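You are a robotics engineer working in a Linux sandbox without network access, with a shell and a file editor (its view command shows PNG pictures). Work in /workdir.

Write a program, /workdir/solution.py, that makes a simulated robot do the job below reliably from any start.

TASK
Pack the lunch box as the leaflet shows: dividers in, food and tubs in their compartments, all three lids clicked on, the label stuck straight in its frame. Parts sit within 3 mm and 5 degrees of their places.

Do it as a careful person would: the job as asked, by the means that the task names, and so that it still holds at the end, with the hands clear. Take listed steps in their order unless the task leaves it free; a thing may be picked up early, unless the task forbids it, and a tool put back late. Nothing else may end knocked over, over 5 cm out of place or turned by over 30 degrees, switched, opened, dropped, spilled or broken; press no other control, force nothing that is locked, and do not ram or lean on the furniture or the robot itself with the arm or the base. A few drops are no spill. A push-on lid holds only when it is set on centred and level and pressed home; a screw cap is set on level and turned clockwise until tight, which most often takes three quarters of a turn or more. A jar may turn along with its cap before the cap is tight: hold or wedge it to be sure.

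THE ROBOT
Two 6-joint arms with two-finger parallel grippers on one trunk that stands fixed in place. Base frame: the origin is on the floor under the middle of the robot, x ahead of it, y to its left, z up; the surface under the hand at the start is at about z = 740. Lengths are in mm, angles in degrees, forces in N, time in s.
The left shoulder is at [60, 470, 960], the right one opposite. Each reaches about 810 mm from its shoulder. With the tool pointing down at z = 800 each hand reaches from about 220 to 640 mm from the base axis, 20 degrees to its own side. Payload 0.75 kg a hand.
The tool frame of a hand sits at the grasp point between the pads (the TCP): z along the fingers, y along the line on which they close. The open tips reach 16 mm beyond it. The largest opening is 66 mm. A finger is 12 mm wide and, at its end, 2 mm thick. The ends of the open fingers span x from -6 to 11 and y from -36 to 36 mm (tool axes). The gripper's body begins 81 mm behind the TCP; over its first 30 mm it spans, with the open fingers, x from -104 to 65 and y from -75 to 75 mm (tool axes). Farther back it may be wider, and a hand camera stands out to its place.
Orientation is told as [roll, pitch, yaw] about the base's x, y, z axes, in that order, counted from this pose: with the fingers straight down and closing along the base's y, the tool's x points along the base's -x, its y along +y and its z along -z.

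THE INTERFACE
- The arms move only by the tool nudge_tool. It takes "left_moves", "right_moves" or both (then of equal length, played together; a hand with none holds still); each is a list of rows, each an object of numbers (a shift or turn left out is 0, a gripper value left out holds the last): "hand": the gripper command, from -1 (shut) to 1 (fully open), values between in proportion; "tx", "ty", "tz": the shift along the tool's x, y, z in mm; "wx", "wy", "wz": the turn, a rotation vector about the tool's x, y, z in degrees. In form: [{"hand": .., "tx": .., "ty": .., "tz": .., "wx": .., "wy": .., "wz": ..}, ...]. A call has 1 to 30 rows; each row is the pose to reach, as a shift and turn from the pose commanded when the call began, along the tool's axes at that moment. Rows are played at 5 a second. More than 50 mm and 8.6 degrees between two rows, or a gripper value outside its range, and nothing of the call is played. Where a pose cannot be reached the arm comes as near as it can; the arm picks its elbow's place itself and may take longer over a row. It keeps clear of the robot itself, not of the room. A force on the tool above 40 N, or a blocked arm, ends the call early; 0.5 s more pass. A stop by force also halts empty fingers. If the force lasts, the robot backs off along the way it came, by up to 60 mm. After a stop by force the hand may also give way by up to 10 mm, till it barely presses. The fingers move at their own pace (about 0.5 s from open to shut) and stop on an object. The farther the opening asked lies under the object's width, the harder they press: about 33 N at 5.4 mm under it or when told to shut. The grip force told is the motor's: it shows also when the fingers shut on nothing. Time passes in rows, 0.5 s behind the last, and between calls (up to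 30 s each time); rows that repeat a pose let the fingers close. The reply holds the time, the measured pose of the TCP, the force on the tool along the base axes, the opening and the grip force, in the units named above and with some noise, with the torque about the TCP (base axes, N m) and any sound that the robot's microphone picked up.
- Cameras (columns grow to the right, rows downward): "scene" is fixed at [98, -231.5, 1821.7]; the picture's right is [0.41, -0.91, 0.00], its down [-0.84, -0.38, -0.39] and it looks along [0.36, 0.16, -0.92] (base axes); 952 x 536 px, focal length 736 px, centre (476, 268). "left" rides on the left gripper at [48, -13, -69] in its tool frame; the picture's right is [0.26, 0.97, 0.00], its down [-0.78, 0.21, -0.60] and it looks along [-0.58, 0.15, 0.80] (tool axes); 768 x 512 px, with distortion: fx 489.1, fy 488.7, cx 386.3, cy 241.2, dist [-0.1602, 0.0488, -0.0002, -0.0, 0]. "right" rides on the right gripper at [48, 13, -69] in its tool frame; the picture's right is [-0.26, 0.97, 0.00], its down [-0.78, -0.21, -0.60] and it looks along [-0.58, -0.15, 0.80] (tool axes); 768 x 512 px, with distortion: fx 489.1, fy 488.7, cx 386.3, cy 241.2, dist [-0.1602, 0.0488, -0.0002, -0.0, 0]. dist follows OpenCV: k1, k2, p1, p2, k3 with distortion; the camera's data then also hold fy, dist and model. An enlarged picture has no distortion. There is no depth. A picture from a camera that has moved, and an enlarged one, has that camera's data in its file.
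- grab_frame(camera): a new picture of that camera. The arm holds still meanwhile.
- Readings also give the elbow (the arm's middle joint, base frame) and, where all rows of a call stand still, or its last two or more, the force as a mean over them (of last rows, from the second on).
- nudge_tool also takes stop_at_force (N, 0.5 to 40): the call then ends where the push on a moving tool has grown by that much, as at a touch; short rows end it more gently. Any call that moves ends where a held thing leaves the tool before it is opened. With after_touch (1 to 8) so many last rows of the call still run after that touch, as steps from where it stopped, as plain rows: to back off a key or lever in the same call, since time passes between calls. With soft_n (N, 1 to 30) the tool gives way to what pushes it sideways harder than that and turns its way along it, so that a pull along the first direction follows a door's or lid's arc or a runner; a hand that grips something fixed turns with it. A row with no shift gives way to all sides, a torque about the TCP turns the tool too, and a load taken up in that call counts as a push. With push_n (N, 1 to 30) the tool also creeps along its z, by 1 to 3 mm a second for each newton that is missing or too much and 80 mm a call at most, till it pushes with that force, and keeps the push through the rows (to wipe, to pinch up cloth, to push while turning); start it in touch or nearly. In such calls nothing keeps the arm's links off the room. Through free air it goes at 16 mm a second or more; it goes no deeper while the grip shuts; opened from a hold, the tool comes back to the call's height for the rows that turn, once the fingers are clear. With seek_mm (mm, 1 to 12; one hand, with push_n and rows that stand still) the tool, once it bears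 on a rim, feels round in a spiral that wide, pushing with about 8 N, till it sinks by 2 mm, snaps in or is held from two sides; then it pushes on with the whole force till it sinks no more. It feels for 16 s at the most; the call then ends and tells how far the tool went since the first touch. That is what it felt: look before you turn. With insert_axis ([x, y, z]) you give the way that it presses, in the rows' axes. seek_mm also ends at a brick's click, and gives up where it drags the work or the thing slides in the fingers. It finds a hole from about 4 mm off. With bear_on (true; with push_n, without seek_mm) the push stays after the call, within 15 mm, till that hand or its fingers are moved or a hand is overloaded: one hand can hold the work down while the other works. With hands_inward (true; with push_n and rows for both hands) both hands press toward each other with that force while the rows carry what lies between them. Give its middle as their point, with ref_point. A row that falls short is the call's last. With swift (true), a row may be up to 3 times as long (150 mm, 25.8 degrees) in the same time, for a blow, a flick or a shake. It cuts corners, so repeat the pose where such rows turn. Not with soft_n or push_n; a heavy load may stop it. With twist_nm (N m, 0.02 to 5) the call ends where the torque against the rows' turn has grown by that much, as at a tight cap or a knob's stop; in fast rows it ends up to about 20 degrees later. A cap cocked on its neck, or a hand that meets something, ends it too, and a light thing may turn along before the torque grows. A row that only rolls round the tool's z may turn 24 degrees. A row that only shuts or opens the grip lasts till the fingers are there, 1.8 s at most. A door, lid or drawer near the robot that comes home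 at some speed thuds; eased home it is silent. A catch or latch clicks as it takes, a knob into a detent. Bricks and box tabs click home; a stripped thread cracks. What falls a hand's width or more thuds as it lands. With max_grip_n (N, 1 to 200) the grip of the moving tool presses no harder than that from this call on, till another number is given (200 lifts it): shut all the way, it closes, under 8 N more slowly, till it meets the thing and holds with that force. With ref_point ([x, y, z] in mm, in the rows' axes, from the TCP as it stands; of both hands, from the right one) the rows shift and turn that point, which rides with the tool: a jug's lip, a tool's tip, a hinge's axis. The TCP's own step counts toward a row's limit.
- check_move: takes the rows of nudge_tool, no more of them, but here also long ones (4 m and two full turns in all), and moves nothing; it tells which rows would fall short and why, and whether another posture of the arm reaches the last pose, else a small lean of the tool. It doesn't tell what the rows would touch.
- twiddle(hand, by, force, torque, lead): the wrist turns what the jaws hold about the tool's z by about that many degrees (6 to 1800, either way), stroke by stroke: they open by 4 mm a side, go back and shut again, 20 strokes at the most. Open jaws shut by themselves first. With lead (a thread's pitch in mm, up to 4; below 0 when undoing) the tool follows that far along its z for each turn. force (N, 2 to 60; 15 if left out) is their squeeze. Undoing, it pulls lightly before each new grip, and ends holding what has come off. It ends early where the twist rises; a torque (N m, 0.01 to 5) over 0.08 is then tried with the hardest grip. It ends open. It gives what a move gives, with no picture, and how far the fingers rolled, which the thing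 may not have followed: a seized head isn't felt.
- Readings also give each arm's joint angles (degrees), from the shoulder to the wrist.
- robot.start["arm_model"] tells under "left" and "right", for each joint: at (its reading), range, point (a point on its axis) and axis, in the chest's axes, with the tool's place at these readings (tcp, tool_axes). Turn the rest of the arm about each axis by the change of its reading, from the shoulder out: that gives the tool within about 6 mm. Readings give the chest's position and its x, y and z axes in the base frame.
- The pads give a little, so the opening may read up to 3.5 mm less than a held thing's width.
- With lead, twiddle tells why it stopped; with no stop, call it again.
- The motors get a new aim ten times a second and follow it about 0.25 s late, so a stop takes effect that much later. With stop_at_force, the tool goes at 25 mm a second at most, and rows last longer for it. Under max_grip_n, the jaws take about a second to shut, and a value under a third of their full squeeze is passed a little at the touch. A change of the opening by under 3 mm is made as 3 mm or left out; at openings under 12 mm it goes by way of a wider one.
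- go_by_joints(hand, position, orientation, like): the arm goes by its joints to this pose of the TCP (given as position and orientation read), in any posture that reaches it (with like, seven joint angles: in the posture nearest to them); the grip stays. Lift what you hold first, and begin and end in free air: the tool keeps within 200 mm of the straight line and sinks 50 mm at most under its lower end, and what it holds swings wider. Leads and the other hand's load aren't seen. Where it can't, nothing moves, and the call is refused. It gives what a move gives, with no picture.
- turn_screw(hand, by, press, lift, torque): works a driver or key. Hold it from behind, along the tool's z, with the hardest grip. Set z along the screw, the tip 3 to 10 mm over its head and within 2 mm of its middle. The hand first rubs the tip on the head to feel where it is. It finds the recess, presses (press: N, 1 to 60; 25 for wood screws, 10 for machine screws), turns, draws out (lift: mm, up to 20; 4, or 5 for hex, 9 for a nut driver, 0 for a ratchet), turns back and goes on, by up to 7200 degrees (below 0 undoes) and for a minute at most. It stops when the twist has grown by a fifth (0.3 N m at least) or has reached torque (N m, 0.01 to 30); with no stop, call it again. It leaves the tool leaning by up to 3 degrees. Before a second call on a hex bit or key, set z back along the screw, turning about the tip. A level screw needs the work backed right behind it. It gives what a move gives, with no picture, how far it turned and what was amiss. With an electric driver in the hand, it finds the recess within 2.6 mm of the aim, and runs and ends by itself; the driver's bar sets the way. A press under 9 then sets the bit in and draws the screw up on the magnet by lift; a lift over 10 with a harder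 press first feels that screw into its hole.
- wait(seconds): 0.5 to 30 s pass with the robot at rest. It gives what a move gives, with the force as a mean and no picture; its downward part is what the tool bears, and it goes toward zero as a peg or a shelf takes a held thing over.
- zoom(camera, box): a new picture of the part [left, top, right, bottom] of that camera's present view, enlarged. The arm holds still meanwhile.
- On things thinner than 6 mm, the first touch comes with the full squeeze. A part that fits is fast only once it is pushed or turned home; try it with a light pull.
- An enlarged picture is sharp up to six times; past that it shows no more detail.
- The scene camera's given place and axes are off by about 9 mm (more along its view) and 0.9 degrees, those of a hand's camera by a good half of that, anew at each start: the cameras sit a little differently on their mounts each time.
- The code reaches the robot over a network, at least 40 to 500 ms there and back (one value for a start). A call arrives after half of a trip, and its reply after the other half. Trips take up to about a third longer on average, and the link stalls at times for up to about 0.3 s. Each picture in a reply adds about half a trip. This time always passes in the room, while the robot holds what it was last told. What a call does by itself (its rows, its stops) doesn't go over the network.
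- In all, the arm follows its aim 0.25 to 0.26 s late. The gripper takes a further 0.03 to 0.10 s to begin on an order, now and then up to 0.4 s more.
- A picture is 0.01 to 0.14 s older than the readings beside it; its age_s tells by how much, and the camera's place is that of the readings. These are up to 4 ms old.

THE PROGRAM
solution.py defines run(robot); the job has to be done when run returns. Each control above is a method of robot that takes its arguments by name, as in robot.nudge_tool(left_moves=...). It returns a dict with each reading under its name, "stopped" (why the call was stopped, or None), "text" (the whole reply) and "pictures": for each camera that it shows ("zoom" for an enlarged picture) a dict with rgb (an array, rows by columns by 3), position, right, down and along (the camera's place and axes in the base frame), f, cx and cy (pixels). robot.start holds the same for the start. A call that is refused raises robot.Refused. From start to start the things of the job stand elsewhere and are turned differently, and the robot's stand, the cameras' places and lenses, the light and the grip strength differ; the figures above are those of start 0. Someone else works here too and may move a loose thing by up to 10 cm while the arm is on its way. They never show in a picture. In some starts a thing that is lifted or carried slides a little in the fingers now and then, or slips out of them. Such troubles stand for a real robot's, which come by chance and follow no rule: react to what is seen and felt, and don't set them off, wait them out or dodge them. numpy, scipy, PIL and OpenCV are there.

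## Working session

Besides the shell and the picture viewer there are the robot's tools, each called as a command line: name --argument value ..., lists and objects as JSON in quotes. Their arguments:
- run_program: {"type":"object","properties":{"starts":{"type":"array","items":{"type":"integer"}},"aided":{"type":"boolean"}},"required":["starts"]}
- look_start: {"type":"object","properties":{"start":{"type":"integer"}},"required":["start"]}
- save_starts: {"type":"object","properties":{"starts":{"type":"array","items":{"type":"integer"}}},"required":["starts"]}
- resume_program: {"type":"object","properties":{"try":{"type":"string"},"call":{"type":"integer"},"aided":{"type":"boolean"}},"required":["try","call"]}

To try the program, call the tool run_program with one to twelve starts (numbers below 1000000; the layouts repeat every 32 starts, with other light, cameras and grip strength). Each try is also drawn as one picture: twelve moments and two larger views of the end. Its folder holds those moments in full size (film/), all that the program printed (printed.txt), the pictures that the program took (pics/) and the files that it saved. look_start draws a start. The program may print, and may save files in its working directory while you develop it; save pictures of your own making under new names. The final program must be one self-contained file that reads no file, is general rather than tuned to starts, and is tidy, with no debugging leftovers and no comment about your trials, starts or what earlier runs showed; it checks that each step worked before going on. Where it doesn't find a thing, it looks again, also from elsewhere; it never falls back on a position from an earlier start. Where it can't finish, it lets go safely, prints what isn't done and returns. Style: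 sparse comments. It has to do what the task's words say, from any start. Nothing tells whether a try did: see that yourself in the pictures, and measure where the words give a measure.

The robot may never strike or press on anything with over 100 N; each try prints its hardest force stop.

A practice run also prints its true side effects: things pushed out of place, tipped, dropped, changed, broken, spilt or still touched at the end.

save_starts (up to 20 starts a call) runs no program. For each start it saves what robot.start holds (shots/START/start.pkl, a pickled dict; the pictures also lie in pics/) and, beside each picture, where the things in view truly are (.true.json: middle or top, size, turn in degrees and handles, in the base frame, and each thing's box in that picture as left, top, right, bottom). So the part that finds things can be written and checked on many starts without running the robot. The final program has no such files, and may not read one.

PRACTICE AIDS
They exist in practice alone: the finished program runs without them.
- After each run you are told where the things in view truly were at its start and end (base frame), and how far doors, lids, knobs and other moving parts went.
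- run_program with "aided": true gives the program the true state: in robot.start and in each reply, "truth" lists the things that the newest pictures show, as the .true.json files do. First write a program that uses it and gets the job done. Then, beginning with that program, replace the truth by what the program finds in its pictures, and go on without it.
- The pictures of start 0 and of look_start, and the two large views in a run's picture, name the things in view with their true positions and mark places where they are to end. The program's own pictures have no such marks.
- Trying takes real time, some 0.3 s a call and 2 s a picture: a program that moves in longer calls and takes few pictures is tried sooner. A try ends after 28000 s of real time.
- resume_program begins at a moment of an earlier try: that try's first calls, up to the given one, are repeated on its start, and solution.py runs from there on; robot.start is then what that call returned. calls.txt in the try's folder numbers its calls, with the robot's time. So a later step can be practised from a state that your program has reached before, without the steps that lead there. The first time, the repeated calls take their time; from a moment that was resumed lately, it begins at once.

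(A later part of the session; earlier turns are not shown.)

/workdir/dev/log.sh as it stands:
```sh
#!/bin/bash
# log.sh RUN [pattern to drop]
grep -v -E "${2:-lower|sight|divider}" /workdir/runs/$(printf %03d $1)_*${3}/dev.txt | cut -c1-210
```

```bash
cd /workdir; cat src/10_core.py src/20_arm.py
```

```text
"""Packs the lunch box: dividers, food, tubs, three lids and the label."""
import copy
import functools
import itertools

import cv2
import numpy as np
from scipy.ndimage import gaussian_filter1d, map_coordinates, maximum_filter1d

TABLE = 740.0
UP = np.array([0.0, 0.0, 1.0])
DOWNWARD = np.diag([-1.0, 1.0, -1.0])


class Failed(Exception):
    pass


class Mishap(Failed):
    """A step went wrong in a way that a new look and a new try may mend."""


def unit(v):
    v = np.asarray(v, float)
    return v / (np.linalg.norm(v, axis=-1, keepdims=True) + 1e-12)


def norm(v):
    return float(np.linalg.norm(v))


def wrap(angle, period=360.0):
    return (angle + period / 2) % period - period / 2


def rot(vector):
    """Rotation matrix of a rotation vector in degrees."""
    return cv2.Rodrigues(np.radians(np.asarray(vector, float)))[0]


def rotvec(R):
    sine = np.array([R[2, 1] - R[1, 2], R[0, 2] - R[2, 0], R[1, 0] - R[0, 1]]) / 2
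    angle = np.arctan2(norm(sine), (np.trace(R) - 1) / 2)
    if angle > 3.0:
        return np.degrees(cv2.Rodrigues(np.ascontiguousarray(R))[0].ravel())
    return np.degrees(angle) * unit(sine)


def rx(angle):
    return rot([angle, 0, 0])


def ry(angle):
    return rot([0, angle, 0])


def rz(angle):
    return rot([0, 0, angle])


def bearing(v):
    return float(np.degrees(np.arctan2(v[1], v[0])))


def heading(angle):
    return np.array([np.cos(np.radians(angle)), np.sin(np.radians(angle)), 0.0])


class Pose:
    def __init__(self, p=(0, 0, 0), R=np.eye(3)):
        self.p, self.R = np.array(p, float), np.array(R, float)

    def __mul__(self, other):
        return Pose(self.p + self.R @ other.p, self.R @ other.R)

    def __call__(self, points):
        return np.asarray(points, float) @ self.R.T + self.p

    def inv(self):
        return Pose(-self.R.T @ self.p, self.R.T)

    def shifted(self, shift):
        return Pose(self.p + shift, self.R)

    def up(self, height):
        return self.shifted(UP * height)

    def nudged(self, x):
        """Shifted by x[:3] and turned about its own origin by x[3:], in the outer axes."""
        return Pose(self.p + x[:3], rot(x[3:6]) @ self.R)

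    def to(self, other):
        return np.r_[other.p - self.p, rotvec(other.R @ self.R.T)]

    def toward(self, other, part):
        return self.nudged(self.to(other) * part)

    @property
    def yaw(self):
        return bearing(self.R[:, 0])

    @property
    def tilt(self):
        return float(np.degrees(np.arccos(np.clip(self.R[2, 2], -1, 1))))


def standing(x, y, z, yaw=0.0):
    return Pose([x, y, z], rz(yaw))


def solve(residual, x, sigma, mean=None, scale=None, rounds=4):
    """Gauss-Newton with a Gaussian prior and, given a scale, Cauchy weights. Returns x and the data's information."""
    x = np.array(x, float)
    mean = np.zeros(len(x)) if mean is None else mean
    prior = 1 / np.asarray(sigma, float) ** 2
    for _ in range(rounds):
        r = residual(x)
        J = np.column_stack([(residual(x + step) - r) / 0.01 for step in 0.01 * np.eye(len(x))])
        dx = np.zeros(len(x))
        for _ in range(1 if scale is None else 4):
            w = np.ones(len(r)) if scale is None else 1 / (1 + ((r + J @ dx) / scale) ** 2)
            info = J.T @ (J * w[:, None])
            dx = -np.linalg.solve(info + np.diag(prior), J.T @ (w * r) + prior * (x - mean))
        x += dx
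        if np.abs(dx).max() < 0.02:
            break
    return x, info


# ---------------------------------------------------------------- pictures

def told_pose(picture):
    u, _, vt = np.linalg.svd(np.array([picture["right"], picture["down"], picture["along"]], float).T)
    return Pose(picture["position"], u @ vt)


class View:
    """A picture with the calibrated pose of its camera."""

    def __init__(self, picture, pose, white=(1, 1, 1)):
        self.pose, self.white = pose, np.array(white, float)
        self.rgb = picture["rgb"].astype(np.float32) / np.float32(white)
        self.f = np.array([picture["f"], picture.get("fy", picture["f"])], float)
        self.centre = np.array([picture["cx"], picture["cy"]], float)
        self.dist = np.array(picture.get("dist", np.zeros(5)), float)
        self.size = np.array(self.rgb.shape[1::-1])
        self.grey = self.rgb.mean(2)
        self.hidden = np.zeros(self.grey.shape, bool)
        self.brightness = self.table_brightness()

    def table_brightness(self):
        rgb = self.rgb[::4, ::4].reshape(-1, 3)
        level = rgb.mean(1)
        plain = (np.ptp(rgb, axis=1) < 0.15 * level) & (level > 0.5 * np.percentile(level, 85))
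        return float(np.percentile(level[plain], 40)) if plain.sum() > 50 else float(np.percentile(level, 70))

    def hide(self, points, margin=3):
        """Marks what a convex body covers."""
        ahead = (points - self.pose.p) @ self.pose.R[:, 2] > 5
        if ahead.sum() > 2:
            hull = cv2.convexHull(np.int32(np.clip(np.round(self.project(points[ahead])), -9000, 9000)))
            cv2.fillConvexPoly(self.hidden.view(np.uint8), hull, 1)
            cv2.polylines(self.hidden.view(np.uint8), [hull], True, 1, int(2 * margin) + 1)

    def warp(self, r2):
        return 1 + r2 * (self.dist[0] + r2 * (self.dist[1] + r2 * self.dist[4]))

    def project(self, points, pose=None):
        pose = pose or self.pose
        local = (np.asarray(points, float) - pose.p) @ pose.R
        xy = local[..., :2] / np.maximum(local[..., 2:], 1.0)
        return xy * self.warp(np.minimum((xy ** 2).sum(-1, keepdims=True), 2.0)) * self.f + self.centre

    def rays(self, uv):
        seen = xy = (np.asarray(uv, float) - self.centre) / self.f
        for _ in range(10):
            xy = seen / self.warp((xy ** 2).sum(-1, keepdims=True))
        return unit(np.concatenate([xy, np.ones_like(xy[..., :1])], -1) @ self.pose.R.T)

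    def on_level(self, uv, z):
        rays = self.rays(uv)
        return self.pose.p + rays * (z - self.pose.p[2]) / np.minimum(rays[..., 2:], -0.05)

    def sample(self, image, uv, outside=np.nan):
        return map_coordinates(image, [uv[..., 1], uv[..., 0]], order=1, cval=outside)

    def shows(self, points, margin=3):
        uv = self.project(points)
        inside = ((uv >= margin) & (uv < self.size - 1 - margin)).all(-1)
        col, row = np.moveaxis(np.clip(np.round(uv), 0, self.size - 1).astype(int), -1, 0)
        return inside & ~self.hidden[row, col]

    def pixels_per_mm(self, point):
        return self.f[0] / max((point - self.pose.p) @ self.pose.R[:, 2], 20.0)

    def ridges(self, width, point):
        """A copy that keeps only what is brighter than its ground and, near a point, narrower than this."""
        view, size = copy.copy(self), 2 * int(width * self.pixels_per_mm(point) / 2) + 1
        smooth = cv2.GaussianBlur(self.rgb, (0, 0), 0.8) + 10
        ground = cv2.morphologyEx(smooth, cv2.MORPH_OPEN, cv2.getStructuringElement(cv2.MORPH_ELLIPSE, (size, size)))
        view.rgb, view.brightness = np.log(smooth / ground), 0.3
        return view

    def flat(self, image, centre, half, z, step):
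        """The image as seen from above on the level z; rows run along x, columns along y."""
        xs, ys = (c + np.arange(-h, h + step / 2, step) for c, h in zip(centre, np.broadcast_to(half, 2)))
        grid = np.stack(np.broadcast_arrays(xs[:, None], ys[None], z), -1)
        blur = step * self.pixels_per_mm(grid[len(xs) // 2, len(ys) // 2]) / 2.5
        if blur > 0.6:
            image = cv2.GaussianBlur(image, (0, 0), blur)
        top = cv2.remap(image, self.project(grid).astype(np.float32), None, cv2.INTER_LINEAR,
                        borderMode=cv2.BORDER_REPLICATE)
        return top, self.shows(grid, 1), grid

    def edges(self, image, outline, reach, least, pose=None):
        """Where the image falls, going outward, within reach pixels of each point of an outline."""
        points, outward, along = outline
        uv = self.project(points, pose)
        tangent = unit(self.project(points + 0.3 * along, pose) - uv)
        normal = tangent[:, ::-1] * [1, -1]
        normal *= np.where(((self.project(points + 0.3 * outward, pose) - uv) * normal).sum(1) < 0, -1, 1)[:, None]
        offsets = np.arange(-reach - 3, reach + 3.01, 0.5)
        line = uv[:, None] + offsets[None, :, None] * normal[:, None]
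        profile = self.sample(image, line)
        unseen = np.isnan(profile) | (self.sample(self.hidden.view(np.uint8), line, 1) > 0)
        fall = -2 * gaussian_filter1d(np.nan_to_num(profile), 1.5, axis=1, order=1)
        unseen = maximum_filter1d(unseen, 11, axis=1)
        fall[unseen] = 0
        peak = (fall > np.roll(fall, 1, 1)) & (fall >= np.roll(fall, -1, 1)) & (np.abs(offsets) <= reach)
        best = np.clip((fall * peak * (1 - 0.5 * (offsets / (reach + 1)) ** 2)).argmax(1), 1, len(offsets) - 2)
        k = np.arange(len(best))
        a, b, c = fall[k, best - 1], fall[k, best], fall[k, best + 1]
        found = peak[k, best] & (b > least) & (a > 0) & (c > 0)
        offset = offsets[best] + np.clip(0.25 * (a - c) / np.minimum(a - 2 * b + c, -1e-9), -0.5, 0.5)
        return found, uv + offset[:, None] * normal, normal, ~unseen[:, len(offsets) // 2]


def segment(start, end, outward, step):
    start, end = np.array(start, float), np.array(end, float)
    n = max(2, int(norm(end - start) / step) + 1)
    return np.stack([np.linspace(start, end, n), np.tile(outward, (n, 1)), np.tile(unit(end - start), (n, 1))])


def joined(parts):
    return np.concatenate(list(parts), 1)


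def rectangle(a, b, z, corner, step):
    return joined([segment([corner - a, s * b, z], [a - corner, s * b, z], [0, s, 0], step) for s in (1, -1)]
                  + [segment([s * a, corner - b, z], [s * a, b - corner, z], [s, 0, 0], step) for s in (1, -1)])


def circle(radius, z, n=60):
    outward = np.array([heading(a) for a in np.arange(n) * 360 / n])
    return np.stack([outward * radius + UP * z, outward, np.cross(UP, outward)])


def placed(pose, outline):
    return np.stack([pose(outline[0]), outline[1] @ pose.R.T, outline[2] @ pose.R.T])


def fit_edges(parts, sigma, reaches, x=None, slack=0.6):
    """Fits parameters so that outlines meet the edges in pictures.

    Each part is (view, image, least step, outline as a function of the parameters). Returns the parameters,
    their information, how many points lie on an edge and how many are in sight.
    """
    x = np.zeros(len(sigma)) if x is None else x
    info, hits, in_sight = np.zeros((len(x), len(x))), 0, 0
    for reach in reaches:
        marks = [view.edges(image, outline(x), reach, least) for view, image, least, outline in parts]
        scale = max(slack, reach / 5)

        def residual(y):
            return np.concatenate([((part[0].project(part[3](y)[0][ok]) - uv[ok]) * normal[ok]).sum(1)
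                                   for part, (ok, uv, normal, _) in zip(parts, marks)]) / scale

        in_sight = sum(int(mark[3].sum()) for mark in marks)
        if sum(mark[0].sum() for mark in marks) < 4:
            return x, 0 * info, 0, in_sight
        x, info = solve(residual, x, sigma, scale=1.0, rounds=2)
        hits = int((np.abs(residual(x)) < 2).sum())
    return x, info, hits, in_sight


# ---------------------------------------------------------------- arms

JOINTS = [0, 1, 3, 4, 5, 6]
# Half the play that friction leaves between a joint and its command, in degrees.
PLAY = np.array([0.27, 0.7, 0.48, 0.08, 0.18, 0.38])
# The joints' stiffness in N m a degree.
STIFFNESS = np.array([0.75, 4.6, 4.0, 0.4, 0.65, 0.3])
READY = np.array([-15.0, -25.0, 113.0, 0.0, 92.0, 0.0])
ASIDE = READY - [40, 0, 0, 0, 0, 0]
OPENING = 66.0


class Arm:
    """One arm. Poses are true ones unless called told; joint angles are as read."""

    def __init__(self, robot, side):
        self.robot, self.side = robot, side
        model = robot.start["arm_model"][side]
        points = np.array(model["point"], float)
        self.sense = 1 if model["axis"][0][2] > 0 else -1
        self.shoulder = points[1] + np.round(robot.start["chest position"])
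        self.upper, self.fore = norm(points[3] - points[1]), norm(points[5] - points[3])
        self.hand = norm(model["tcp"] - points[5])
        elbow = points[3] - points[1]
        self.crook = np.degrees(np.arctan2(elbow @ heading(self.sense * model["at"][0]), elbow[2])) - model["at"][1]
        self.limits = np.array(model["range"], float)[JOINTS]
        self.offset = self.calibrated = np.zeros(6)
        self.rise = 0.0
        self.snaps = 0
        self.read(robot.start)
        self.command = self.q.copy()
        self.told_mount = self.told(self.q).inv() * told_pose(robot.start["pictures"][side])
        self.mount = self.told_mount
        self.play = PLAY.copy()
        self.white = np.ones(3)
        self.gap = OPENING

    def told(self, q):
        swing = rz(self.sense * q[0])
        fore = swing @ ry(q[1] + q[2])
        R = fore @ rz(self.sense * q[3]) @ ry(q[4]) @ rz(self.sense * q[5])
        upper = swing @ ry(q[1] + self.crook)
        return Pose(self.shoulder + self.upper * upper[:, 2] + self.fore * fore[:, 2] + self.hand * R[:, 2], R)

    def told_joints(self, pose, near):
        """The joint angles nearest to near, and by how far the wrist stays inside the arm's reach."""
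        wrist = pose.p - self.hand * pose.R[:, 2] - self.shoulder
        span = norm(wrist)
        spare = self.upper + self.fore - span
        span = np.clip(span, 50, self.upper + self.fore - 0.01)
        lift = np.degrees(np.arccos((self.upper ** 2 + span ** 2 - self.fore ** 2) / (2 * self.upper * span)))
        bend = np.degrees(np.arccos((span ** 2 - self.upper ** 2 - self.fore ** 2) / (2 * self.upper * self.fore)))
        swing = bearing(wrist)
        shoulder = np.degrees(np.arctan2(norm(wrist[:2]), wrist[2])) - lift - self.crook
        elbow = bend + self.crook
        M = (rz(swing) @ ry(shoulder + elbow)).T @ pose.R
        options = []
        for s in (1, -1):
            roll = bearing(s * M[:2, 2])
            pitch = s * np.degrees(np.arccos(np.clip(M[2, 2], -1, 1)))
            spin = bearing(((rz(roll) @ ry(pitch)).T @ M)[:, 0])
            options.append(np.array([self.sense * swing, shoulder, elbow, self.sense * roll, pitch, self.sense * spin]))
        return min(options, key=lambda q: abs(wrap(q[3] - near[3]))), spare

    def forward(self, q):
        return self.told(q + self.offset).up(self.rise)

    def joints(self, pose, near=None, spare=8.0, margin=4.0):
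        """Joint angles for a pose, or None where it is out of reach."""
        q, left = self.told_joints(pose.up(-self.rise), np.zeros(6) if near is None else near)
        q = q - self.offset
        inside = (q > self.limits[:, 0] + margin) & (q < self.limits[:, 1] - margin)
        return q if left >= spare and inside.all() else None

    def read(self, reply):
        roll, pitch, yaw = reply[self.side + "_orientation"]
        pose = Pose(reply[self.side + "_position"], rz(yaw) @ ry(pitch) @ rx(roll) @ DOWNWARD)
        angles = np.array(reply[self.side + "_joint angles"], float)[JOINTS]
        self.q = self.told_joints(pose, angles)[0] if abs(angles[4]) > 8 else angles
        self.width = reply[self.side + "_width"]
        self.force = np.array(reply[self.side + "_ft_force"], float)
        self.snaps += "snap" in str(reply.get("heard"))
        self.reply = reply

    @property
    def pose(self):
        return self.forward(self.q)

    def play_at(self, q):
        """The shoulder's friction grows with its load."""
        wrist = self.upper * np.sin(np.radians(q[1] + self.crook)) + self.fore * np.sin(np.radians(q[1] + q[2]))
        return self.play * [1, 0.2 + 0.8 * abs(wrist) / 450, 1, 1, 1, 1]

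    def send(self, commands, gap=None, **options):
        """Plays joint commands as rows. Returns whether all were played."""
        if gap is not None:
            self.gap = gap
        steps, last = [], self.command
        for command in commands:
            change = self.told(last).to(self.told(command))
            n = int(max(norm(change[:3]) / 45, norm(change[3:]) / 8)) + 1
            steps += [last + (command - last) * k / n for k in range(1, n + 1)]
            last = command
        over = next((k for k, q in enumerate(steps) if q[4] * self.command[4] < 0), None)
        if over is None:
            return self.play_rows(steps, gap, options)
        bent = [k for k, q in enumerate(steps) if abs(q[4]) > 8]
        before = max([k for k in bent if k < over], default=-1)
        after = min([k for k in bent if k >= over], default=len(steps) - 1)
        return (self.play_rows(steps[:before + 1], gap, options) and self.flip_wrist(steps[before + 1:after + 1])
                and self.send(steps[after + 1:], gap, **options))

    def flip_wrist(self, steps):
        """Passes the stretched wrist, where rows don't say which way it shall bend."""
        q, pose = steps[-1], self.told(steps[-1])
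        M = pose.R @ DOWNWARD
        angles = np.degrees([np.arctan2(M[2, 1], M[2, 2]), -np.arcsin(M[2, 0]), np.arctan2(M[1, 0], M[0, 0])])
        try:
            self.read(self.robot.go_by_joints(hand=self.side, position=pose.p.tolist(), orientation=angles.tolist(),
                                              like=np.insert(q, 2, 0.0).tolist()))
        except self.robot.Refused:
            self.play_rows(steps, None, {})
        done = not self.reply["stopped"] and np.abs(self.q - q).max() < 20
        self.command = q.copy() if done else self.q.copy()
        return done

    def play_rows(self, steps, gap, options):
        for first in range(0, len(steps), 30):
            base, rows = self.told(self.command).inv(), []
            for command in steps[first:first + 30]:
                step = base * self.told(command)
                row = dict(zip(("tx", "ty", "tz", "wx", "wy", "wz"), map(float, np.r_[step.p, rotvec(step.R)])))
                rows.append(row if gap is None else dict(row, hand=float(np.clip(2 * gap / OPENING - 1, -1, 1))))
            reply = self.robot.nudge_tool(**{self.side + "_moves": rows}, **options)
            self.read(reply)
            if reply["stopped"] or "out of reach" in reply["text"]:
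                self.command = self.q.copy()
                return False
            self.command = steps[first:first + 30][-1].copy()
        return True

    def track(self, path, gap=None, free=True, **options):
        """Follows joint angles, leading each joint by its play. In free air the lead is checked against the readings."""
        lead, last, commands = self.command - self.q, self.q, []
        lead = np.clip(lead, -self.play_at(last), self.play_at(last))
        for q in path:
            lead = lead + (np.sign(q - last) * self.play_at(q) - lead) * np.minimum(1, np.abs(q - last) / 0.06)
            commands.append(q + lead)
            last = q
        start = self.q
        done = self.send(commands, gap, **options)
        if done and free:
            play, lag = self.play_at(self.q), self.command - self.q
            sliding = (np.abs(self.q - start) > 0.1) & (np.abs(lead) > 0.9 * play)
            self.command = self.q + np.where(sliding, (lag + lead) / 2, np.clip(lag, -1.2 * play, 1.2 * play))
        return done

    def line(self, goal, speed=120.0, near=None):
        """Joint angles along a straight line, from here or from the posture near, easing in and out."""
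        path, near = [], self.q if near is None else near
        start = self.forward(near)
        change = start.to(goal)
        for part in eased(max(norm(change[:3]) / speed, norm(change[3:]) / (speed / 4))):
            near = self.joints(start.nudged(change * part), near, 0.5, 0.0)
            if near is None:
                raise Failed("the %s hand can't reach along a straight line" % self.side)
            path.append(near)
        return path

    def go(self, *goals, speed=120.0, gap=None, **options):
        path = []
        for goal in goals:
            path += self.line(goal, speed, path[-1] if path else None)
        return self.track(path, gap, **options)

    def arc(self, start, end, lift=0.0):
        """Joint angles along a way by the joints, on which the shoulder lifts by some degrees."""
        seconds = max(norm(self.forward(start).p - self.forward(end).p) / 200, np.abs(end - start).max() / 38, lift / 8)
        hump = lift * np.array([0, -1, 0, 0, 1, 0])
        return [start + (end - start) * part + hump * np.sin(np.pi * min(part, 1)) ** 0.6 for part in eased(seconds)]

    def swing(self, q, gap=None):
        return self.track(self.arc(self.q, q), gap)

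    def settle(self, goal, within=0.8, point=(0, 0, 0), height=1.2, turn=0.8, tries=12):
        """Corrects in free air until a point of the tool is where the goal has it.

        Joints that have arrived are left in the middle of their play, where they keep still.
        """
        target = self.joints(goal, self.q, 0.5, 0.0)
        if target is None:
            raise Failed("the %s hand can't reach its place" % self.side)
        stuck = np.zeros(6)
        for k in range(tries + 1):
            start, play, at = self.q, self.play_at(self.q), self.pose(point)
            error, slack = goal(point) - at, 1 + 0.07 * k
            if max(norm(error[:2]) / within, abs(error[2]) / height, norm(self.pose.to(goal)[3:]) / turn) <= slack:
                return True
            if k == tries:
                return False
            J = np.column_stack([(self.forward(start + step)(point) - at) / 0.01 for step in 0.01 * np.eye(6)])
            miss = target - start
            miss[3:] *= np.abs(miss[3:]) > 0.6 * turn
            rest = error - J @ miss
            miss[:3] += np.linalg.solve(J[:, :3].T @ J[:, :3] + 2 * np.eye(3), J[:, :3].T @ rest)
            effect = np.linalg.norm(J * np.array([1 / within, 1 / within, 1 / height])[:, None], axis=0)
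            sense = np.sign(miss) * (np.abs(miss) * np.maximum(effect, 1 / turn) > 0.4)
            lead = np.maximum(sense * (self.command - start) + 0.25 * play * (stuck == sense), 0.6 * play)
            self.send([start + 0.8 * miss * np.abs(sense) + sense * np.minimum(lead, 2.2 * play)])
            stuck = sense * (sense * (self.q - start) < 0.3 * np.abs(miss))

    def pressing(self, q, point, force):
        """The command under which a point of the tool, held up in the posture q, pushes straight down with this force."""
        lever = np.array([self.forward(q)(point)[2] - self.forward(q + step)(point)[2] for step in 0.01 * np.eye(6)])
        lever = np.degrees(lever / 0.01) / 1000
        return q + force * lever / STIFFNESS + self.play_at(q) * np.clip(lever / 0.03, -1, 1)

    def feel_play(self):
        """Measures the joints' play by moving them to and fro."""
        home, lags = self.command.copy(), []
        for sense in (1, -1, 1):
            goal = home + sense * 2.0 * np.array([1, -1, 1, 1, -1, 1])
            self.send([self.command + (goal - self.command) * part for part in np.linspace(0.1, 1, 10)])
            lags.append(self.command - self.q)
        first = (lags[0] + lags[2]) / 2
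        felt = np.abs(first - lags[1]) / 2 / (self.play_at(self.q) / self.play)
        self.play = np.clip(0.7 * felt + 0.3 * PLAY, 0.5 * PLAY, 1.8 * PLAY)
        self.command = self.command - (first + lags[1]) / 2

    def set_gap(self, gap, force=200.0):
        """Opens or shuts the fingers while the arm holds still."""
        self.send([self.command], gap, max_grip_n=force)
        return self.width

    def relax(self):
        self.send([self.q.copy()])

    def picture(self):
        picture = self.robot.grab_frame(camera=self.side)["pictures"][self.side]
        if abs(self.q[4]) > 8:
            self.q = self.told_joints(told_pose(picture) * self.told_mount.inv(), self.q)[0]
        return picture


def eased(seconds):
    """Parts of a way, one a row, for a move that would take this long at its top speed."""
    if seconds <= 0.2:
        return np.array([1.0]) if seconds < 0.05 else np.array([0.7, 1.0])
    ramp = [0.3, 0.65] if seconds > 0.6 else [0.5]
    tail = [0.7, 0.42, 0.2, 0.07] if seconds > 0.6 else [0.5, 0.15]
    steps = np.array(ramp + [1.0] * max(0, int(np.ceil(5 * seconds - sum(ramp) - sum(tail)))) + tail)
    return np.cumsum(steps) / steps.sum()
```

```bash
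cd /workdir; cat src/30_calib.py; cat dev/wrap.py dev/x_common.py dev/x_all.py dev/calls.py dev/see.py dev/ed.py
```

```text
# ---------------------------------------------------------------- calibration

BOX = np.array([123.0, 88.5, 50.0])
RIM = rectangle(BOX[0], BOX[1], BOX[2], 12, 4)


def finger_outline():
    """The edges of the open fingers' last 30 mm that the hand's camera sees against the room, in tool axes."""
    parts, y = [], OPENING / 2
    for s in (-1, 1):
        parts.append(segment([-2.15, s * (y + 0.27), 14], [-11.27, s * (y + 2.71), -12], [-1, 0, 0], 2))
        parts.append(segment([0, s * (y + 0.08), 16], [5, s * (y + 0.08), 16.42], [0, 0, 1], 1))
        parts.append(segment([8.88, s * (y + 2.39), 14], [14.18, s * (y + 13.9), -12], [0.3, s, 0], 2))
    return joined(parts)


def signed_distance(mask):
    mask = mask.astype(np.uint8)
    return cv2.distanceTransform(1 - mask, cv2.DIST_L2, 5) - cv2.distanceTransform(mask, cv2.DIST_L2, 5)


def dark_mask(view):
    level = cv2.blur(view.rgb.max(2), (3, 3))
    return cv2.dilate((level < 0.27 * np.percentile(level, 80)).astype(np.uint8), np.ones((5, 5))) > 0


def best_shifts(view, image, outline, reach, turn, count=1):
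    """The poses of the camera that best lay an outline on the picture's edges, by trying all."""
    smooth = cv2.GaussianBlur(image, (0, 0), 3.5)
    clear = cv2.erode((~view.hidden).astype(np.uint8), np.ones((11, 11)), borderValue=0)
    clear[[0, -1]] = clear[:, [0, -1]] = 0
    grad = [cv2.Sobel(smooth, cv2.CV_32F, 1 - k, k) * clear for k in (0, 1)]
    cap = np.percentile(np.hypot(*grad), 98.5)
    shifts = np.array(list(itertools.product(np.arange(-reach, reach + 1, 4), repeat=2)))
    found = []
    for roll, ahead in itertools.product(np.arange(-turn, turn + 0.1, 1.5), np.array([-1.5, 0, 1.5]) * turn):
        pose = view.pose * Pose([0, 0, ahead], rz(roll))
        uv = view.project(outline[0], pose)
        normal = view.edges(image, outline, 1, 0, pose)[2]
        col, row = np.moveaxis(np.clip(np.round(uv + shifts[:, None]), 0, view.size - 1).astype(int), -1, 0)
        score = np.clip(-grad[0][row, col] * normal[:, 0] - grad[1][row, col] * normal[:, 1], -cap / 2, cap).sum(1)
        du, dv = np.degrees(shifts[score.argmax()] / view.f)
        found.append((score.max(), pose * Pose(R=rot([dv, -du, 0]))))
    return [pose for _, pose in sorted(found, key=lambda entry: -entry[0])[:count]]


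def fit_camera(view, image, outline, least, reaches, sigma):
    """The camera's pose from known edges: pose, information, points on an edge, points in sight."""
    start = view.pose
    x, info, hits, in_sight = fit_edges(
        [(view, image, least, lambda y: placed(start * start.nudged(y).inv(), outline))], sigma, reaches)
    return start.nudged(x), info, hits, in_sight


def rim_outline(box, eye):
    """The rim's outer edge, less the sides that are seen from outside and so have no clear edge."""
    rim = placed(box, RIM)
    return rim[:, ((eye - rim[0]) * rim[1]).sum(1) < 0]


def softened(info, shift, turn):
    """A square root of a pose's information, given that the pose itself is only known so well."""
    floor = np.diag(np.repeat([shift, turn], 3) ** 2)
    return np.linalg.cholesky(np.linalg.inv(np.linalg.inv(info + 1e-6 * np.eye(6)) + floor)).T


def table_tint(view, box):
    """The camera's colour cast, from the grey table round the box."""
    points = box(joined(rectangle(BOX[0] + d, BOX[1] + d, 0, 0, 4) for d in (20, 35, 50, 70))[0])
    uv = view.project(points[view.shows(points)])
    colours = np.column_stack([view.sample(view.rgb[..., k], uv) for k in range(3)])
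    colours = colours[(colours.max(1) > 0.45 * np.percentile(colours.max(1), 75)) & (colours.min(1) < 245)]
    tints = colours / colours.mean(1, keepdims=True)
    tint = np.median(tints, 0)
    for _ in range(4):
        distance = np.abs(tints - tint).max(1)
        tint = np.median(tints[distance <= np.percentile(distance, 50)], 0)
    return tint * view.white / np.mean(tint * view.white)


def sight_rim(view, box, reach=0, turn=0.0):
    """Where the camera is if the box stands as given: pose and information, or None."""
    outline, start, best = rim_outline(box, view.pose.p), view.pose, (0, None)
    for guess in best_shifts(view, view.grey, outline, reach, turn, 4) if reach else [start]:
        view.pose = guess
        view.pose = fit_camera(view, view.grey, outline, 3, (12, 6), [6, 6, 6, 1.2, 1.2, 1.2])[0]
        pose, info, hits, in_sight = fit_camera(view, view.grey, outline, 3, (4, 2), [15, 15, 15, 3, 3, 3])
        if hits > max(35, 0.75 * in_sight, best[0]):
            best = (hits, (pose, info))
    view.pose = start
    return best[1]


class Calibration:
    """Joint offsets, camera mounts and the box's pose, from pictures of the box's rim and of the fingers."""
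    ARM_SIGMA = [1.5, 0.3, 0.3, 2.5, 2.0, 3.0, 1.0, 6, 6, 6, 0.7, 0.7, 0.7]

    def __init__(self, arms, box):
        self.arms, self.box = arms, box
        self.first_box = box
        self.x = np.zeros(29)
        self.sightings, self.mounts, self.tints = {}, {}, {}

    def apply(self, x):
        for arm, part in zip(self.arms, (x[:13], x[13:26])):
            arm.offset = arm.calibrated = part[:6]
            arm.rise, arm.mount = part[6], arm.told_mount.nudged(part[7:])
        self.box = self.first_box.nudged(np.r_[x[26:28], 0, 0, 0, x[28]])

    def errors(self, x):
        self.apply(x)
        errors = []
        for (arm, _), (q, seen, axes, weight) in self.sightings.items():
            error = seen.to(self.box.inv() * arm.forward(q) * arm.mount)
            errors.append(weight @ np.r_[axes @ error[:3], axes @ error[3:]])
        return np.array(errors + [weight @ seen.to(arm.mount) for arm, (seen, weight) in self.mounts.items()])

    def update(self):
        self.x = solve(lambda x: self.errors(x).ravel(), self.x, 2 * self.ARM_SIGMA + [20, 20, 2], scale=3.0)[0]
        self.apply(self.x)

    def see_fingers(self, arm, pictures):
        """The fingers are what stays dark in all pictures."""
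        view, outline = View(pictures[0], arm.told_mount), finger_outline()
        level = np.max([picture["rgb"].max(2) for picture in pictures], 0).astype(np.float32)
        cut = 0.55 * np.percentile(level, 80)
        distance, sigma = signed_distance(cv2.blur(level, (3, 3)) < cut), [6, 6, 6, 0.7, 0.7, 0.7]
        x = np.zeros(6)
        for scale in (40.0, 10.0, 3.0):
            x = solve(lambda y: view.sample(distance, view.project(outline[0], arm.told_mount.nudged(y)), 0) / scale,
                      x, sigma, scale=1.0, rounds=8)[0]
        view.pose = arm.told_mount.nudged(x)
        pose, info, hits, _ = fit_camera(view, -np.minimum(level, 1.25 * cut), outline, 4, (5, 3, 2), sigma)
        if hits < 0.7 * outline.shape[1]:
            raise Failed("the %s hand's camera doesn't make out the fingers" % arm.side)
        self.mounts[arm] = (pose, softened(info, 0.1, 0.07))

    def see_box(self, arm, key, q, picture, reach, turn):
        view = View(picture, arm.forward(q) * arm.mount)
        view.hidden = dark_mask(view)
        seen = sight_rim(view, self.box, reach, turn)
        self.sightings.pop((arm, key), None)
        if seen:
            self.tints[arm, key] = table_tint(View(picture, seen[0]), self.box)
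            self.sightings[arm, key] = (q, self.box.inv() * seen[0], self.box.R, softened(4 * seen[1], 0.25, 0.08))

    def fit(self, arm, shots):
        """Returns how many of the pictures agree with the result."""
        self.see_fingers(arm, [picture for _, picture in shots])
        self.update()
        for reach, turn in ((108, 7.5), (40, 3.0), (0, 0)):
            for key, (q, picture) in enumerate(shots):
                self.see_box(arm, key, q, picture, reach, turn)
            self.update()
        tints = sorted((tint for key, tint in self.tints.items() if key[0] is arm), key=lambda tint: tint[0] / tint[2])
        arm.white = tints[len(tints) // 3] if tints else arm.white
        errors = np.linalg.norm(self.errors(self.x), axis=1)
        return sum(key[0] is arm and error < 7 for key, error in zip(self.sightings, errors))

    def stations(self, arm, count):
        """Postures that show the box and between them tell most about the arm."""
        def camera(q, x):
            return arm.told(q + x[:6]) * arm.told_mount.nudged(x[6:])

        options, target = [], self.box.p + UP * 40
        outward = bearing(target - arm.shoulder)
        for turn, pitch, roll, distance in itertools.product((-120, -80, -40, 0, 40, 80, 120), (-35, -15, 5, 25),
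                                                             (-22, 0, 22), (230, 300, 380, 450)):
            R = rz(outward + turn) @ ry(pitch) @ rx(roll) @ DOWNWARD
            sight = R @ arm.told_mount.R @ unit([0, -0.2, 1])
            tool = Pose(target - distance * sight - R @ arm.told_mount.p, R)
            q = arm.joints(tool, None, 20, 12)
            if q is None or q[4] < 25 or tool.p[2] < TABLE + 150 or tool.p[0] > self.box.p[0] + 90:
                continue
            if sight[2] > -0.56 or norm(tool.p[:2] - arm.shoulder[:2]) < 200:
                continue
            base = camera(q, np.zeros(12))
            J = np.column_stack([base.to(camera(q, step)) / 0.01 for step in 0.01 * np.eye(12)])
            options.append((q, J * np.repeat([1, 4], 3)[:, None] * 230 / distance))
        info, chosen = np.diag(1 / np.delete(self.ARM_SIGMA, 6) ** 2), []
        for _ in range(min(count, len(options))):
            best = max(range(len(options)), key=lambda k: np.linalg.slogdet(info + options[k][1].T @ options[k][1])[1])
            q, J = options.pop(best)
            info += J.T @ J
            chosen.append(q)
        return sorted(chosen, key=lambda q: q[5])

    def run(self, arm, count=7):
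        shots = []
        for q in self.stations(arm, count):
            arm.swing(q, gap=OPENING)
            if not shots:
                arm.feel_play()
            arm.relax()
            picture = arm.picture()
            shots.append((arm.q, picture))
        return self.fit(arm, shots) >= count - 2


def find_box(view):
    """The box in a wide view: an evenly bright rectangle of its size with darker ground all round."""
    step = 3.0
    top, seen, grid = view.flat(view.grey, (430, -100), (330, 480), TABLE + BOX[2], step)
    top = np.log(top + 5)
    ground = np.median(top[seen & (top > np.percentile(top[seen], 45))])
    rough = np.abs(top - cv2.medianBlur(top, 5))
    top = np.clip(top - ground, -0.1, 0.45)
    offsets = np.stack(np.meshgrid(*[np.arange(-56, 57) * step] * 2, 0, indexing="ij"), -1)[:, :, 0]
    best = (-np.inf, None)
    for yaw in range(-135, 45, 3):
        beyond = (np.abs(offsets @ rz(yaw))[..., :2] - BOX[:2]).max(-1)
        inner, band, outer = (np.float32(m / m.sum()) for m in
                              (beyond < -25, (beyond < 0) & (beyond >= -9), (beyond > 3) & (beyond < 20)))
        score = cv2.filter2D(top, -1, (inner + band) / 2 - outer) - 12 * cv2.filter2D(rough, -1, inner)
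        if score.max() > best[0]:
            best = (score.max(), standing(*grid.reshape(-1, 3)[score.argmax(), :2], TABLE, yaw))
    return best[1] if best[0] > 0.05 else None


import pickle as _pickle, sys as _sys, traceback as _tb, time as _time, io as _io, base64 as _b64, zlib as _zlib
np.set_printoptions(precision=2, suppress=True, linewidth=220)
_R = [None]
def dbg(*a):
    print('[%d]' % getattr(_R[0], 'n', 0), *a)
def truth_of(word, near=None):
    ts = [t for t in (getattr(_R[0], 'truth', None) or []) if word in t['name']]
    if near is not None: ts = sorted(ts, key=lambda t: norm(np.array(t['centre'][:2]) - near[:2]))[:1]
    return [(t['centre'], t['yaw'], t['tilt']) for t in ts]
class _P(_pickle.Pickler):
    def persistent_id(s, o):
        if o is _R[0]: return 'robot'
        if isinstance(o, (type, Kind)):
            for k, v in list(globals().items()):
                if v is o and not k.startswith('_'): return 'g:' + k
        if isinstance(o, np.ndarray) and o.size > 20000: return 'z:' + repr(o.shape)
        if isinstance(o, dict) and 'pictures' in o: return 'reply'
class _U(_pickle.Unpickler):
    def persistent_load(s, i):
        return _R[0] if i == 'robot' else _R[0].start if i == 'reply' else globals()[i[2:]] if i[0] == 'g' else np.zeros(eval(i[2:]), np.uint8)
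def checkpoint(state):
    with open('cp_%d.pkl' % _R[0].n, 'wb') as f: _P(f).dump(state)
    print('== checkpoint', _R[0].n, 't', getattr(_R[0], 't', 0))
def restored():
    s = globals().get('_STATE')
    if s: _R[0].n = _CALL
    return s and _U(_io.BytesIO(_zlib.decompress(_b64.b64decode(s)))).load()
class _Log:
    def __init__(s, robot):
        s._r = robot; s.start = robot.start; s.Refused = robot.Refused; s.n = 0; s.truth = robot.start.get('truth'); s.t = 0
        s._f = open('log.pkl', 'wb'); s._put('start', {}, robot.start)
    def _put(s, name, kw, r):
        r = dict(r); r['pictures'] = {c: {k: v for k, v in p.items() if k != 'rgb'} for c, p in r.get('pictures', {}).items()}
        _pickle.dump((name, kw, r), s._f); s._f.flush()
    def __getattr__(s, name):
        def call(**kw):
            try: r = getattr(s._r, name)(**kw)
            except s.Refused as e: print('   <refused>', name, e, kw if name[0] == 'g' else ''); raise
            s._put(name, kw, r); s.n += 1; s.t = r.get('time_s', s.t)
            if r.get('pictures') and 'truth' in r: s.truth = r['truth']
            if r.get('stopped') or r.get('heard') or 'out of reach' in r['text']:
                print('   <call %d t=%s>' % (s.n, r.get('time_s')), r.get('stopped'), [l for l in r['text'].split('\n') if 'heard' in l or 'out of reach' in l])
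            return r
        return call
_glance, _scene = Cell.glance, Cell.scene
def _keep(v):
    with open('views.pkl', 'ab') as f: _pickle.dump((_R[0].n, v.pose.p, v.pose.R, np.packbits(v.hidden), v.white), f)
    return v
Cell.glance = lambda s, *a: _keep(_glance(s, *a))
Cell.scene = lambda s, *a: _keep(_scene(s, *a))
_run = run
def run(robot):
    out = _sys.stdout; _sys.stdout = open('dev.txt', 'w', buffering=1); t0 = _time.time()
    try:
        _R[0] = _Log(robot); _run(_R[0])
    except Exception:
        _tb.print_exc(file=_sys.stdout); print(_tb.format_exc()[-300:], file=out)
    finally:
        print('real %.0f s, cpu %.0f s, sim %s' % (_time.time() - t0, _time.process_time(), _R[0].t)); _sys.stdout = out
def true_seat(thing):
    b = truth_of('cream lunch'); word = {'rice roll': 'roll', 'tub lid': 'round tub'}.get(thing.kind.name, thing.kind.name); t = truth_of(word, thing.pose.p)
    if not b or not t: return ''
    box = standing(*b[0][0][:2], TABLE, b[0][1] + round(wrap(thing.box.pose.yaw - b[0][1]) / 180) * 180)
    box = standing(*box.p, box.yaw + 0.5 * np.clip(wrap(thing.box.pose.yaw - box.yaw), -0.5, 0.5))
    return 'true', (box.inv()(t[0][0]) - thing.place.p - UP * thing.kind.height / 2).round(1), round(wrap(t[0][1] - box.yaw - thing.place.yaw, 180)), t[0][2]
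Solid.bevel = 0.0


def boot(robot):
    c = restored()
    if c:
        for a in c.arms:
            a.read(robot.start)
            if not hasattr(a, 'calibrated'): a.calibrated = a.offset
        for t in c.things + [c.box]:
            t.tries = 0
            for k, v in vars(Thing(LUNCH_BOX)).items():
                if not hasattr(t, k): setattr(t, k, v)
    else:
        c = Job(robot, leaflet()); c.calibrate(); dbg('box', c.box.pose.p, c.box.pose.yaw, truth_of('cream lunch'), [a.white for a in c.arms], c.scene_white)
        c.survey()
        for t in c.things:
            if not t.pose: dbg(t.kind.name, 'MISSING')
        for a in c.arms: c.park(a)
    return c


def run(robot):
    c = boot(robot)
    try:
        contents = [t for t in c.things if t.kind not in (TUB_LID, BIG_LID, LABEL)]
        if c.box.kind is LUNCH_BOX:
            c.pack(contents)
            for tub in c.of_kind(RADISH, SAUCE): c.cap(tub, contents)
            c.close()
        c.stick()
        print('DONE')
    except (Failed, robot.Refused) as reason:
        print('FAILED', reason); _tb.print_exc(file=_sys.stdout); c.let_go()
exec(open('/workdir/dev/lib.py').read())
# calls.py run first last [word]
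n=sys.argv[1]; L=load(n); src=open(rundir(n)+'/solution.py').read()
first=int(src.split('\n_CALL=')[1].split()[0]) if '\n_CALL=' in src else 0
for i in range(int(sys.argv[2]),int(sys.argv[3])+1):
    name,kw,r=L[i-first]
    if name=='nudge_tool':
        s='left' if 'left_moves' in kw else 'right'; rows=kw[s+'_moves']; last=rows[-1]
        print(i,r['time_s'],s,len(rows),np.array([last.get(k,0) for k in('tx','ty','tz','wx','wy','wz')]),r[s+'_position'],r[s+'_orientation'],'F',r[s+'_ft_force'],'w',r[s+'_width'],r[s+'_finger_force'],r['stopped'] or '',[l for l in r['text'].split('\n') if 'heard' in l] or '')
    else: print(i,name,kw.get('camera'),[(t['name'][:12],t['centre'],t['yaw'],t['tilt']) for t in r.get('truth',[]) if len(sys.argv)>4 and any(w in t['name'] for w in sys.argv[4:])])
exec(open('/workdir/dev/lib.py').read())
# see.py run scale cols call...
V=views(sys.argv[1]); calls=[int(a) for a in sys.argv[4:]] or list(V)
print(list(V))
save('v/a.png',sheet([overlay(V[k]) for k in calls],int(sys.argv[3]),float(sys.argv[2]),calls))
def sub(path, old, new):
    path = __import__('glob').glob('/workdir/src/%s*.py' % path)[0] if len(path) == 2 else path
    s = open(path).read()
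    assert s.count(old) == 1, (path, old, s.count(old))
    open(path, 'w').write(s.replace(old, new))
```

```bash
cd /workdir; dev/log.sh 38 "sight|^\[[0-9]+\]       lower|lies|checkpoint" start46 | cut -c1-190; echo; dev/log.sh 38 "xxxx" start46 | tail -50 | cut -c1-170
```

```text
[4]    scene [ 42.5  -26.76 -15.51   1.45   1.93   1.08] 176 190
[57] calibration [  0.14   0.22  -0.77  -0.1    0.59   0.63  -0.55   5.7   -0.27  -3.1   -0.1    0.15   0.17  -0.09  -0.04  -0.34   0.42   0.57   3.68  -0.25  -3.52   2.1    1.18  -0.37   0.
[58]    scene [ 42.27 -26.68 -15.51   1.45   1.92   1.07] 175 190
[58] box [ 418.94 -157.1   740.  ] -3.802239670089817 [([418.0, -158.0, 765.0], -4.0, 0)] [array([1.09, 0.98, 0.93]), array([1., 1., 1.])] [1.06 0.99 0.95]
[66] long divider right boxed cost 23.1 lean 16 [ 418.94 -157.1   744.  ] [ 18.65  64.14  37.39   6.04  63.05 105.16] [34.92 48.93 67.63  6.68 71.32 35.76]
[68]    mishap the long divider isn't where it was
[73] long divider right boxed cost 23.1 lean 16 [ 418.74 -157.2   744.  ] [ 18.64  64.12  37.43   6.05  63.03 105.15] [34.93 48.89 67.71  6.68 71.28 35.74]
[75]    spot [ 2.88 -0.    0.88]
[78]    grip [ 0.29  2.32  0.26  0.08  0.32 -0.04] width 2.4 force 33.5
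[81]    trim [-0.4  -0.39 -0.41 -0.07  0.15 -0.07] 46 46
[81]    in hand [-3.39 -1.37  4.91 -0.02 -0.19  0.05] fit 0.97 vis 0.32 [ 419.25 -159.88  797.78] -4.1 0.6 [([418.0, -158.0, 765.0], -4.0, 0)]
[90]    mishap the right hand met something on its way down
[93]    trim [-0.07 -0.01 -0.17 -0.01  0.02 -0.  ] 44 44
[93]    in hand [ 3.51 -0.25 -5.7   0.07  8.65 -0.13] fit 0.98 vis 0.30 [ 418.35 -157.02  804.1 ] -3.7 8.5 [([418.0, -158.0, 765.0], -4.0, 0)]
[101]    mishap the right hand met something on its way down
[104]    trim [-0.02 -0.07  0.57 -0.01  0.01  0.04] 45 46
[104]    in hand [ 5.63  0.26 -8.3   0.04  8.91 -0.1 ] fit 0.99 vis 0.25 [ 412.23 -157.77  807.82] -3.8 9.2 [([409.0, -156.0, 836.0], -4.0, 12)]
[111]    mishap the right hand met something on its way down
[114]    trim [ 0.14 -0.04 -0.08  0.02 -0.01 -0.08] 44 44
[114]    in hand [ 4.44 -0.02 -7.92  0.07  9.2  -0.21] fit 0.97 vis 0.16 [ 411.23 -157.3   806.18] -3.5 9.5 [([409.0, -156.0, 832.0], -4.0, 12)]
[120]    mishap the right hand met something on its way down
[123]    trim [-0.59  1.17  0.12  0.03 -0.01  0.36] 45 46
[123]    in hand [ 2.3   0.36 -9.96  0.16  9.92  0.07] fit 1.00 vis 0.07 [ 409.07 -156.79  803.67] -3.6 10.4 [([408.0, -156.0, 827.0], -4.0, 13)]
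[129]    mishap the right hand met something on its way down
FAILED the long divider doesn't go into its place
Traceback (most recent call last):
  File "solution.py", line 2118, in run
    c.pack(contents)
    ~~~~~~^^^^^^^^^^
  File "solution.py", line 1795, in pack
    self.fetch(thing)
    ~~~~~~~~~~^^^^^^^
  File "solution.py", line 1755, in fetch
    if self.move(thing, aside) or aside:
       ~~~~~~~~~^^^^^^^^^^^^^^
  File "solution.py", line 1725, in move
    self.deliver(thing, plan, held, boxed)
    ~~~~~~~~~~~~^^^^^^^^^^^^^^^^^^^^^^^^^^
  File "solution.py", line 1741, in deliver
    raise Failed("the %s doesn't go into its place" % thing.kind.name)
<run_path>.Failed: the long divider doesn't go into its place
real 385 s, cpu 63 s, sim 294.6

[93]    in hand [ 3.51 -0.25 -5.7   0.07  8.65 -0.13] fit 0.98 vis 0.30 [ 418.35 -157.02  804.1 ] -3.7 8.5 [([418.0, -158.0, 765.0], -4.0, 0)]
[97]       lower [-0.58 -0.17 -0.76  0.17  0.19 -0.1 ] [0.1 1.3 1.5]
[98]       lower [ 0.25 -0.76 -1.02 -0.25  0.02 -0.19] [2.7 1.3 3.2]
[99]       lower [ 0.67 -0.54  2.73  0.04 -0.3  -0.2 ] [1.  0.9 4.8]
[100]       lower [-0.52  0.88  0.56  0.27  0.29  0.4 ] [-0.4  0.   3.2]
[101]       lower [ 1.18  1.49  6.52  0.24 -0.31  0.4 ] [-0.5 -1.4 13.1]
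[101]    mishap the right hand met something on its way down
[103]       sight box [ 418.84 -157.61  740.  ] -3.9 score 1.00 fit 0.94 vis 0.50 like 1.00 [([418.0, -158.0, 765.0], -4.0, 0)]
[104]    trim [-0.02 -0.07  0.57 -0.01  0.01  0.04] 45 46
[104]    in hand [ 5.63  0.26 -8.3   0.04  8.91 -0.1 ] fit 0.99 vis 0.25 [ 412.23 -157.77  807.82] -3.8 9.2 [([409.0, -156.0, 836.0], -4.0, 12)]
[108]       lower [-0.39 -0.54 -1.83 -0.15 -0.11  0.16] [0.9 1.7 2. ]
[109]       lower [-0.58  0.18  1.76  0.17  0.27 -0.29] [0.8 1.  3.6]
[110]       lower [-0.32 -1.29 -0.77 -0.24  0.09 -0.55] [-0.5 -1.   3. ]
[111]       lower [ 1.28  1.21  9.85  0.22 -0.44 -0.18] [-4.9 -6.  14.9]
[111]    mishap the right hand met something on its way down
[113]       sight box [ 419.1  -157.73  740.  ] -4.0 score 1.00 fit 0.89 vis 0.57 like 1.00 [([418.0, -158.0, 765.0], -4.0, 0)]
[114]    trim [ 0.14 -0.04 -0.08  0.02 -0.01 -0.08] 44 44
[114]    in hand [ 4.44 -0.02 -7.92  0.07  9.2  -0.21] fit 0.97 vis 0.16 [ 411.23 -157.3   806.18] -3.5 9.5 [([409.0, -156.0, 832.0], -4.0, 12)]
[117]       lower [ 0.45  0.56 -1.02 -0.06 -0.02  0.4 ] [0.2 0.2 3.4]
[118]       lower [ 1.5   0.47  0.07  0.03 -0.03  0.03] [0.5 1.1 4.4]
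[119]       lower [ 1.75 -0.22  1.57  0.12 -0.04 -0.14] [1.9 0.  4.6]
[120]       lower [ 4.69  1.17 10.59  0.52 -1.08 -0.3 ] [-0.9 -2.3 17.8]
[120]    mishap the right hand met something on its way down
[122]       sight box [ 419.69 -156.23  740.  ] -3.5 score 1.00 fit 0.86 vis 0.55 like 1.00 [([419.0, -157.0, 765.0], -4.0, 0)]
[123]    trim [-0.59  1.17  0.12  0.03 -0.01  0.36] 45 46
[123]    in hand [ 2.3   0.36 -9.96  0.16  9.92  0.07] fit 1.00 vis 0.07 [ 409.07 -156.79  803.67] -3.6 10.4 [([408.0, -156.0, 827.0], -4.0, 13)]
[126]       lower [-1.02 -1.28 -2.65 -0.12  0.18 -0.3 ] [-0.1 -0.8  1.5]
[127]       lower [ 0.12 -0.27  0.13  0.06 -0.04 -0.14] [ 0.8 -0.4  1.6]
[128]       lower [ 0.37 -0.46  0.2   0.05 -0.15 -0.35] [-0.5 -0.4  2.9]
[129]       lower [ 2.79  1.04 10.81  0.38 -0.87  0.07] [-4.1 -4.4 16.5]
[129]    mishap the right hand met something on its way down
FAILED the long divider doesn't go into its place
Traceback (most recent call last):
  File "solution.py", line 2118, in run
    c.pack(contents)
    ~~~~~~^^^^^^^^^^
  File "solution.py", line 1795, in pack
    self.fetch(thing)
    ~~~~~~~~~~^^^^^^^
  File "solution.py", line 1755, in fetch
    if self.move(thing, aside) or aside:
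       ~~~~~~~~~^^^^^^^^^^^^^^
  File "solution.py", line 1725, in move
    self.deliver(thing, plan, held, boxed)
    ~~~~~~~~~~~~^^^^^^^^^^^^^^^^^^^^^^^^^^
  File "solution.py", line 1741, in deliver
    raise Failed("the %s doesn't go into its place" % thing.kind.name)
<run_path>.Failed: the long divider doesn't go into its place
   <call 130 t=287.9> stopped in row 5 (right hand): the force on the tool changed by as much as was asked; the commanded pose now lies on the row's line, as far along as
real 385 s, cpu 63 s, sim 294.6
```

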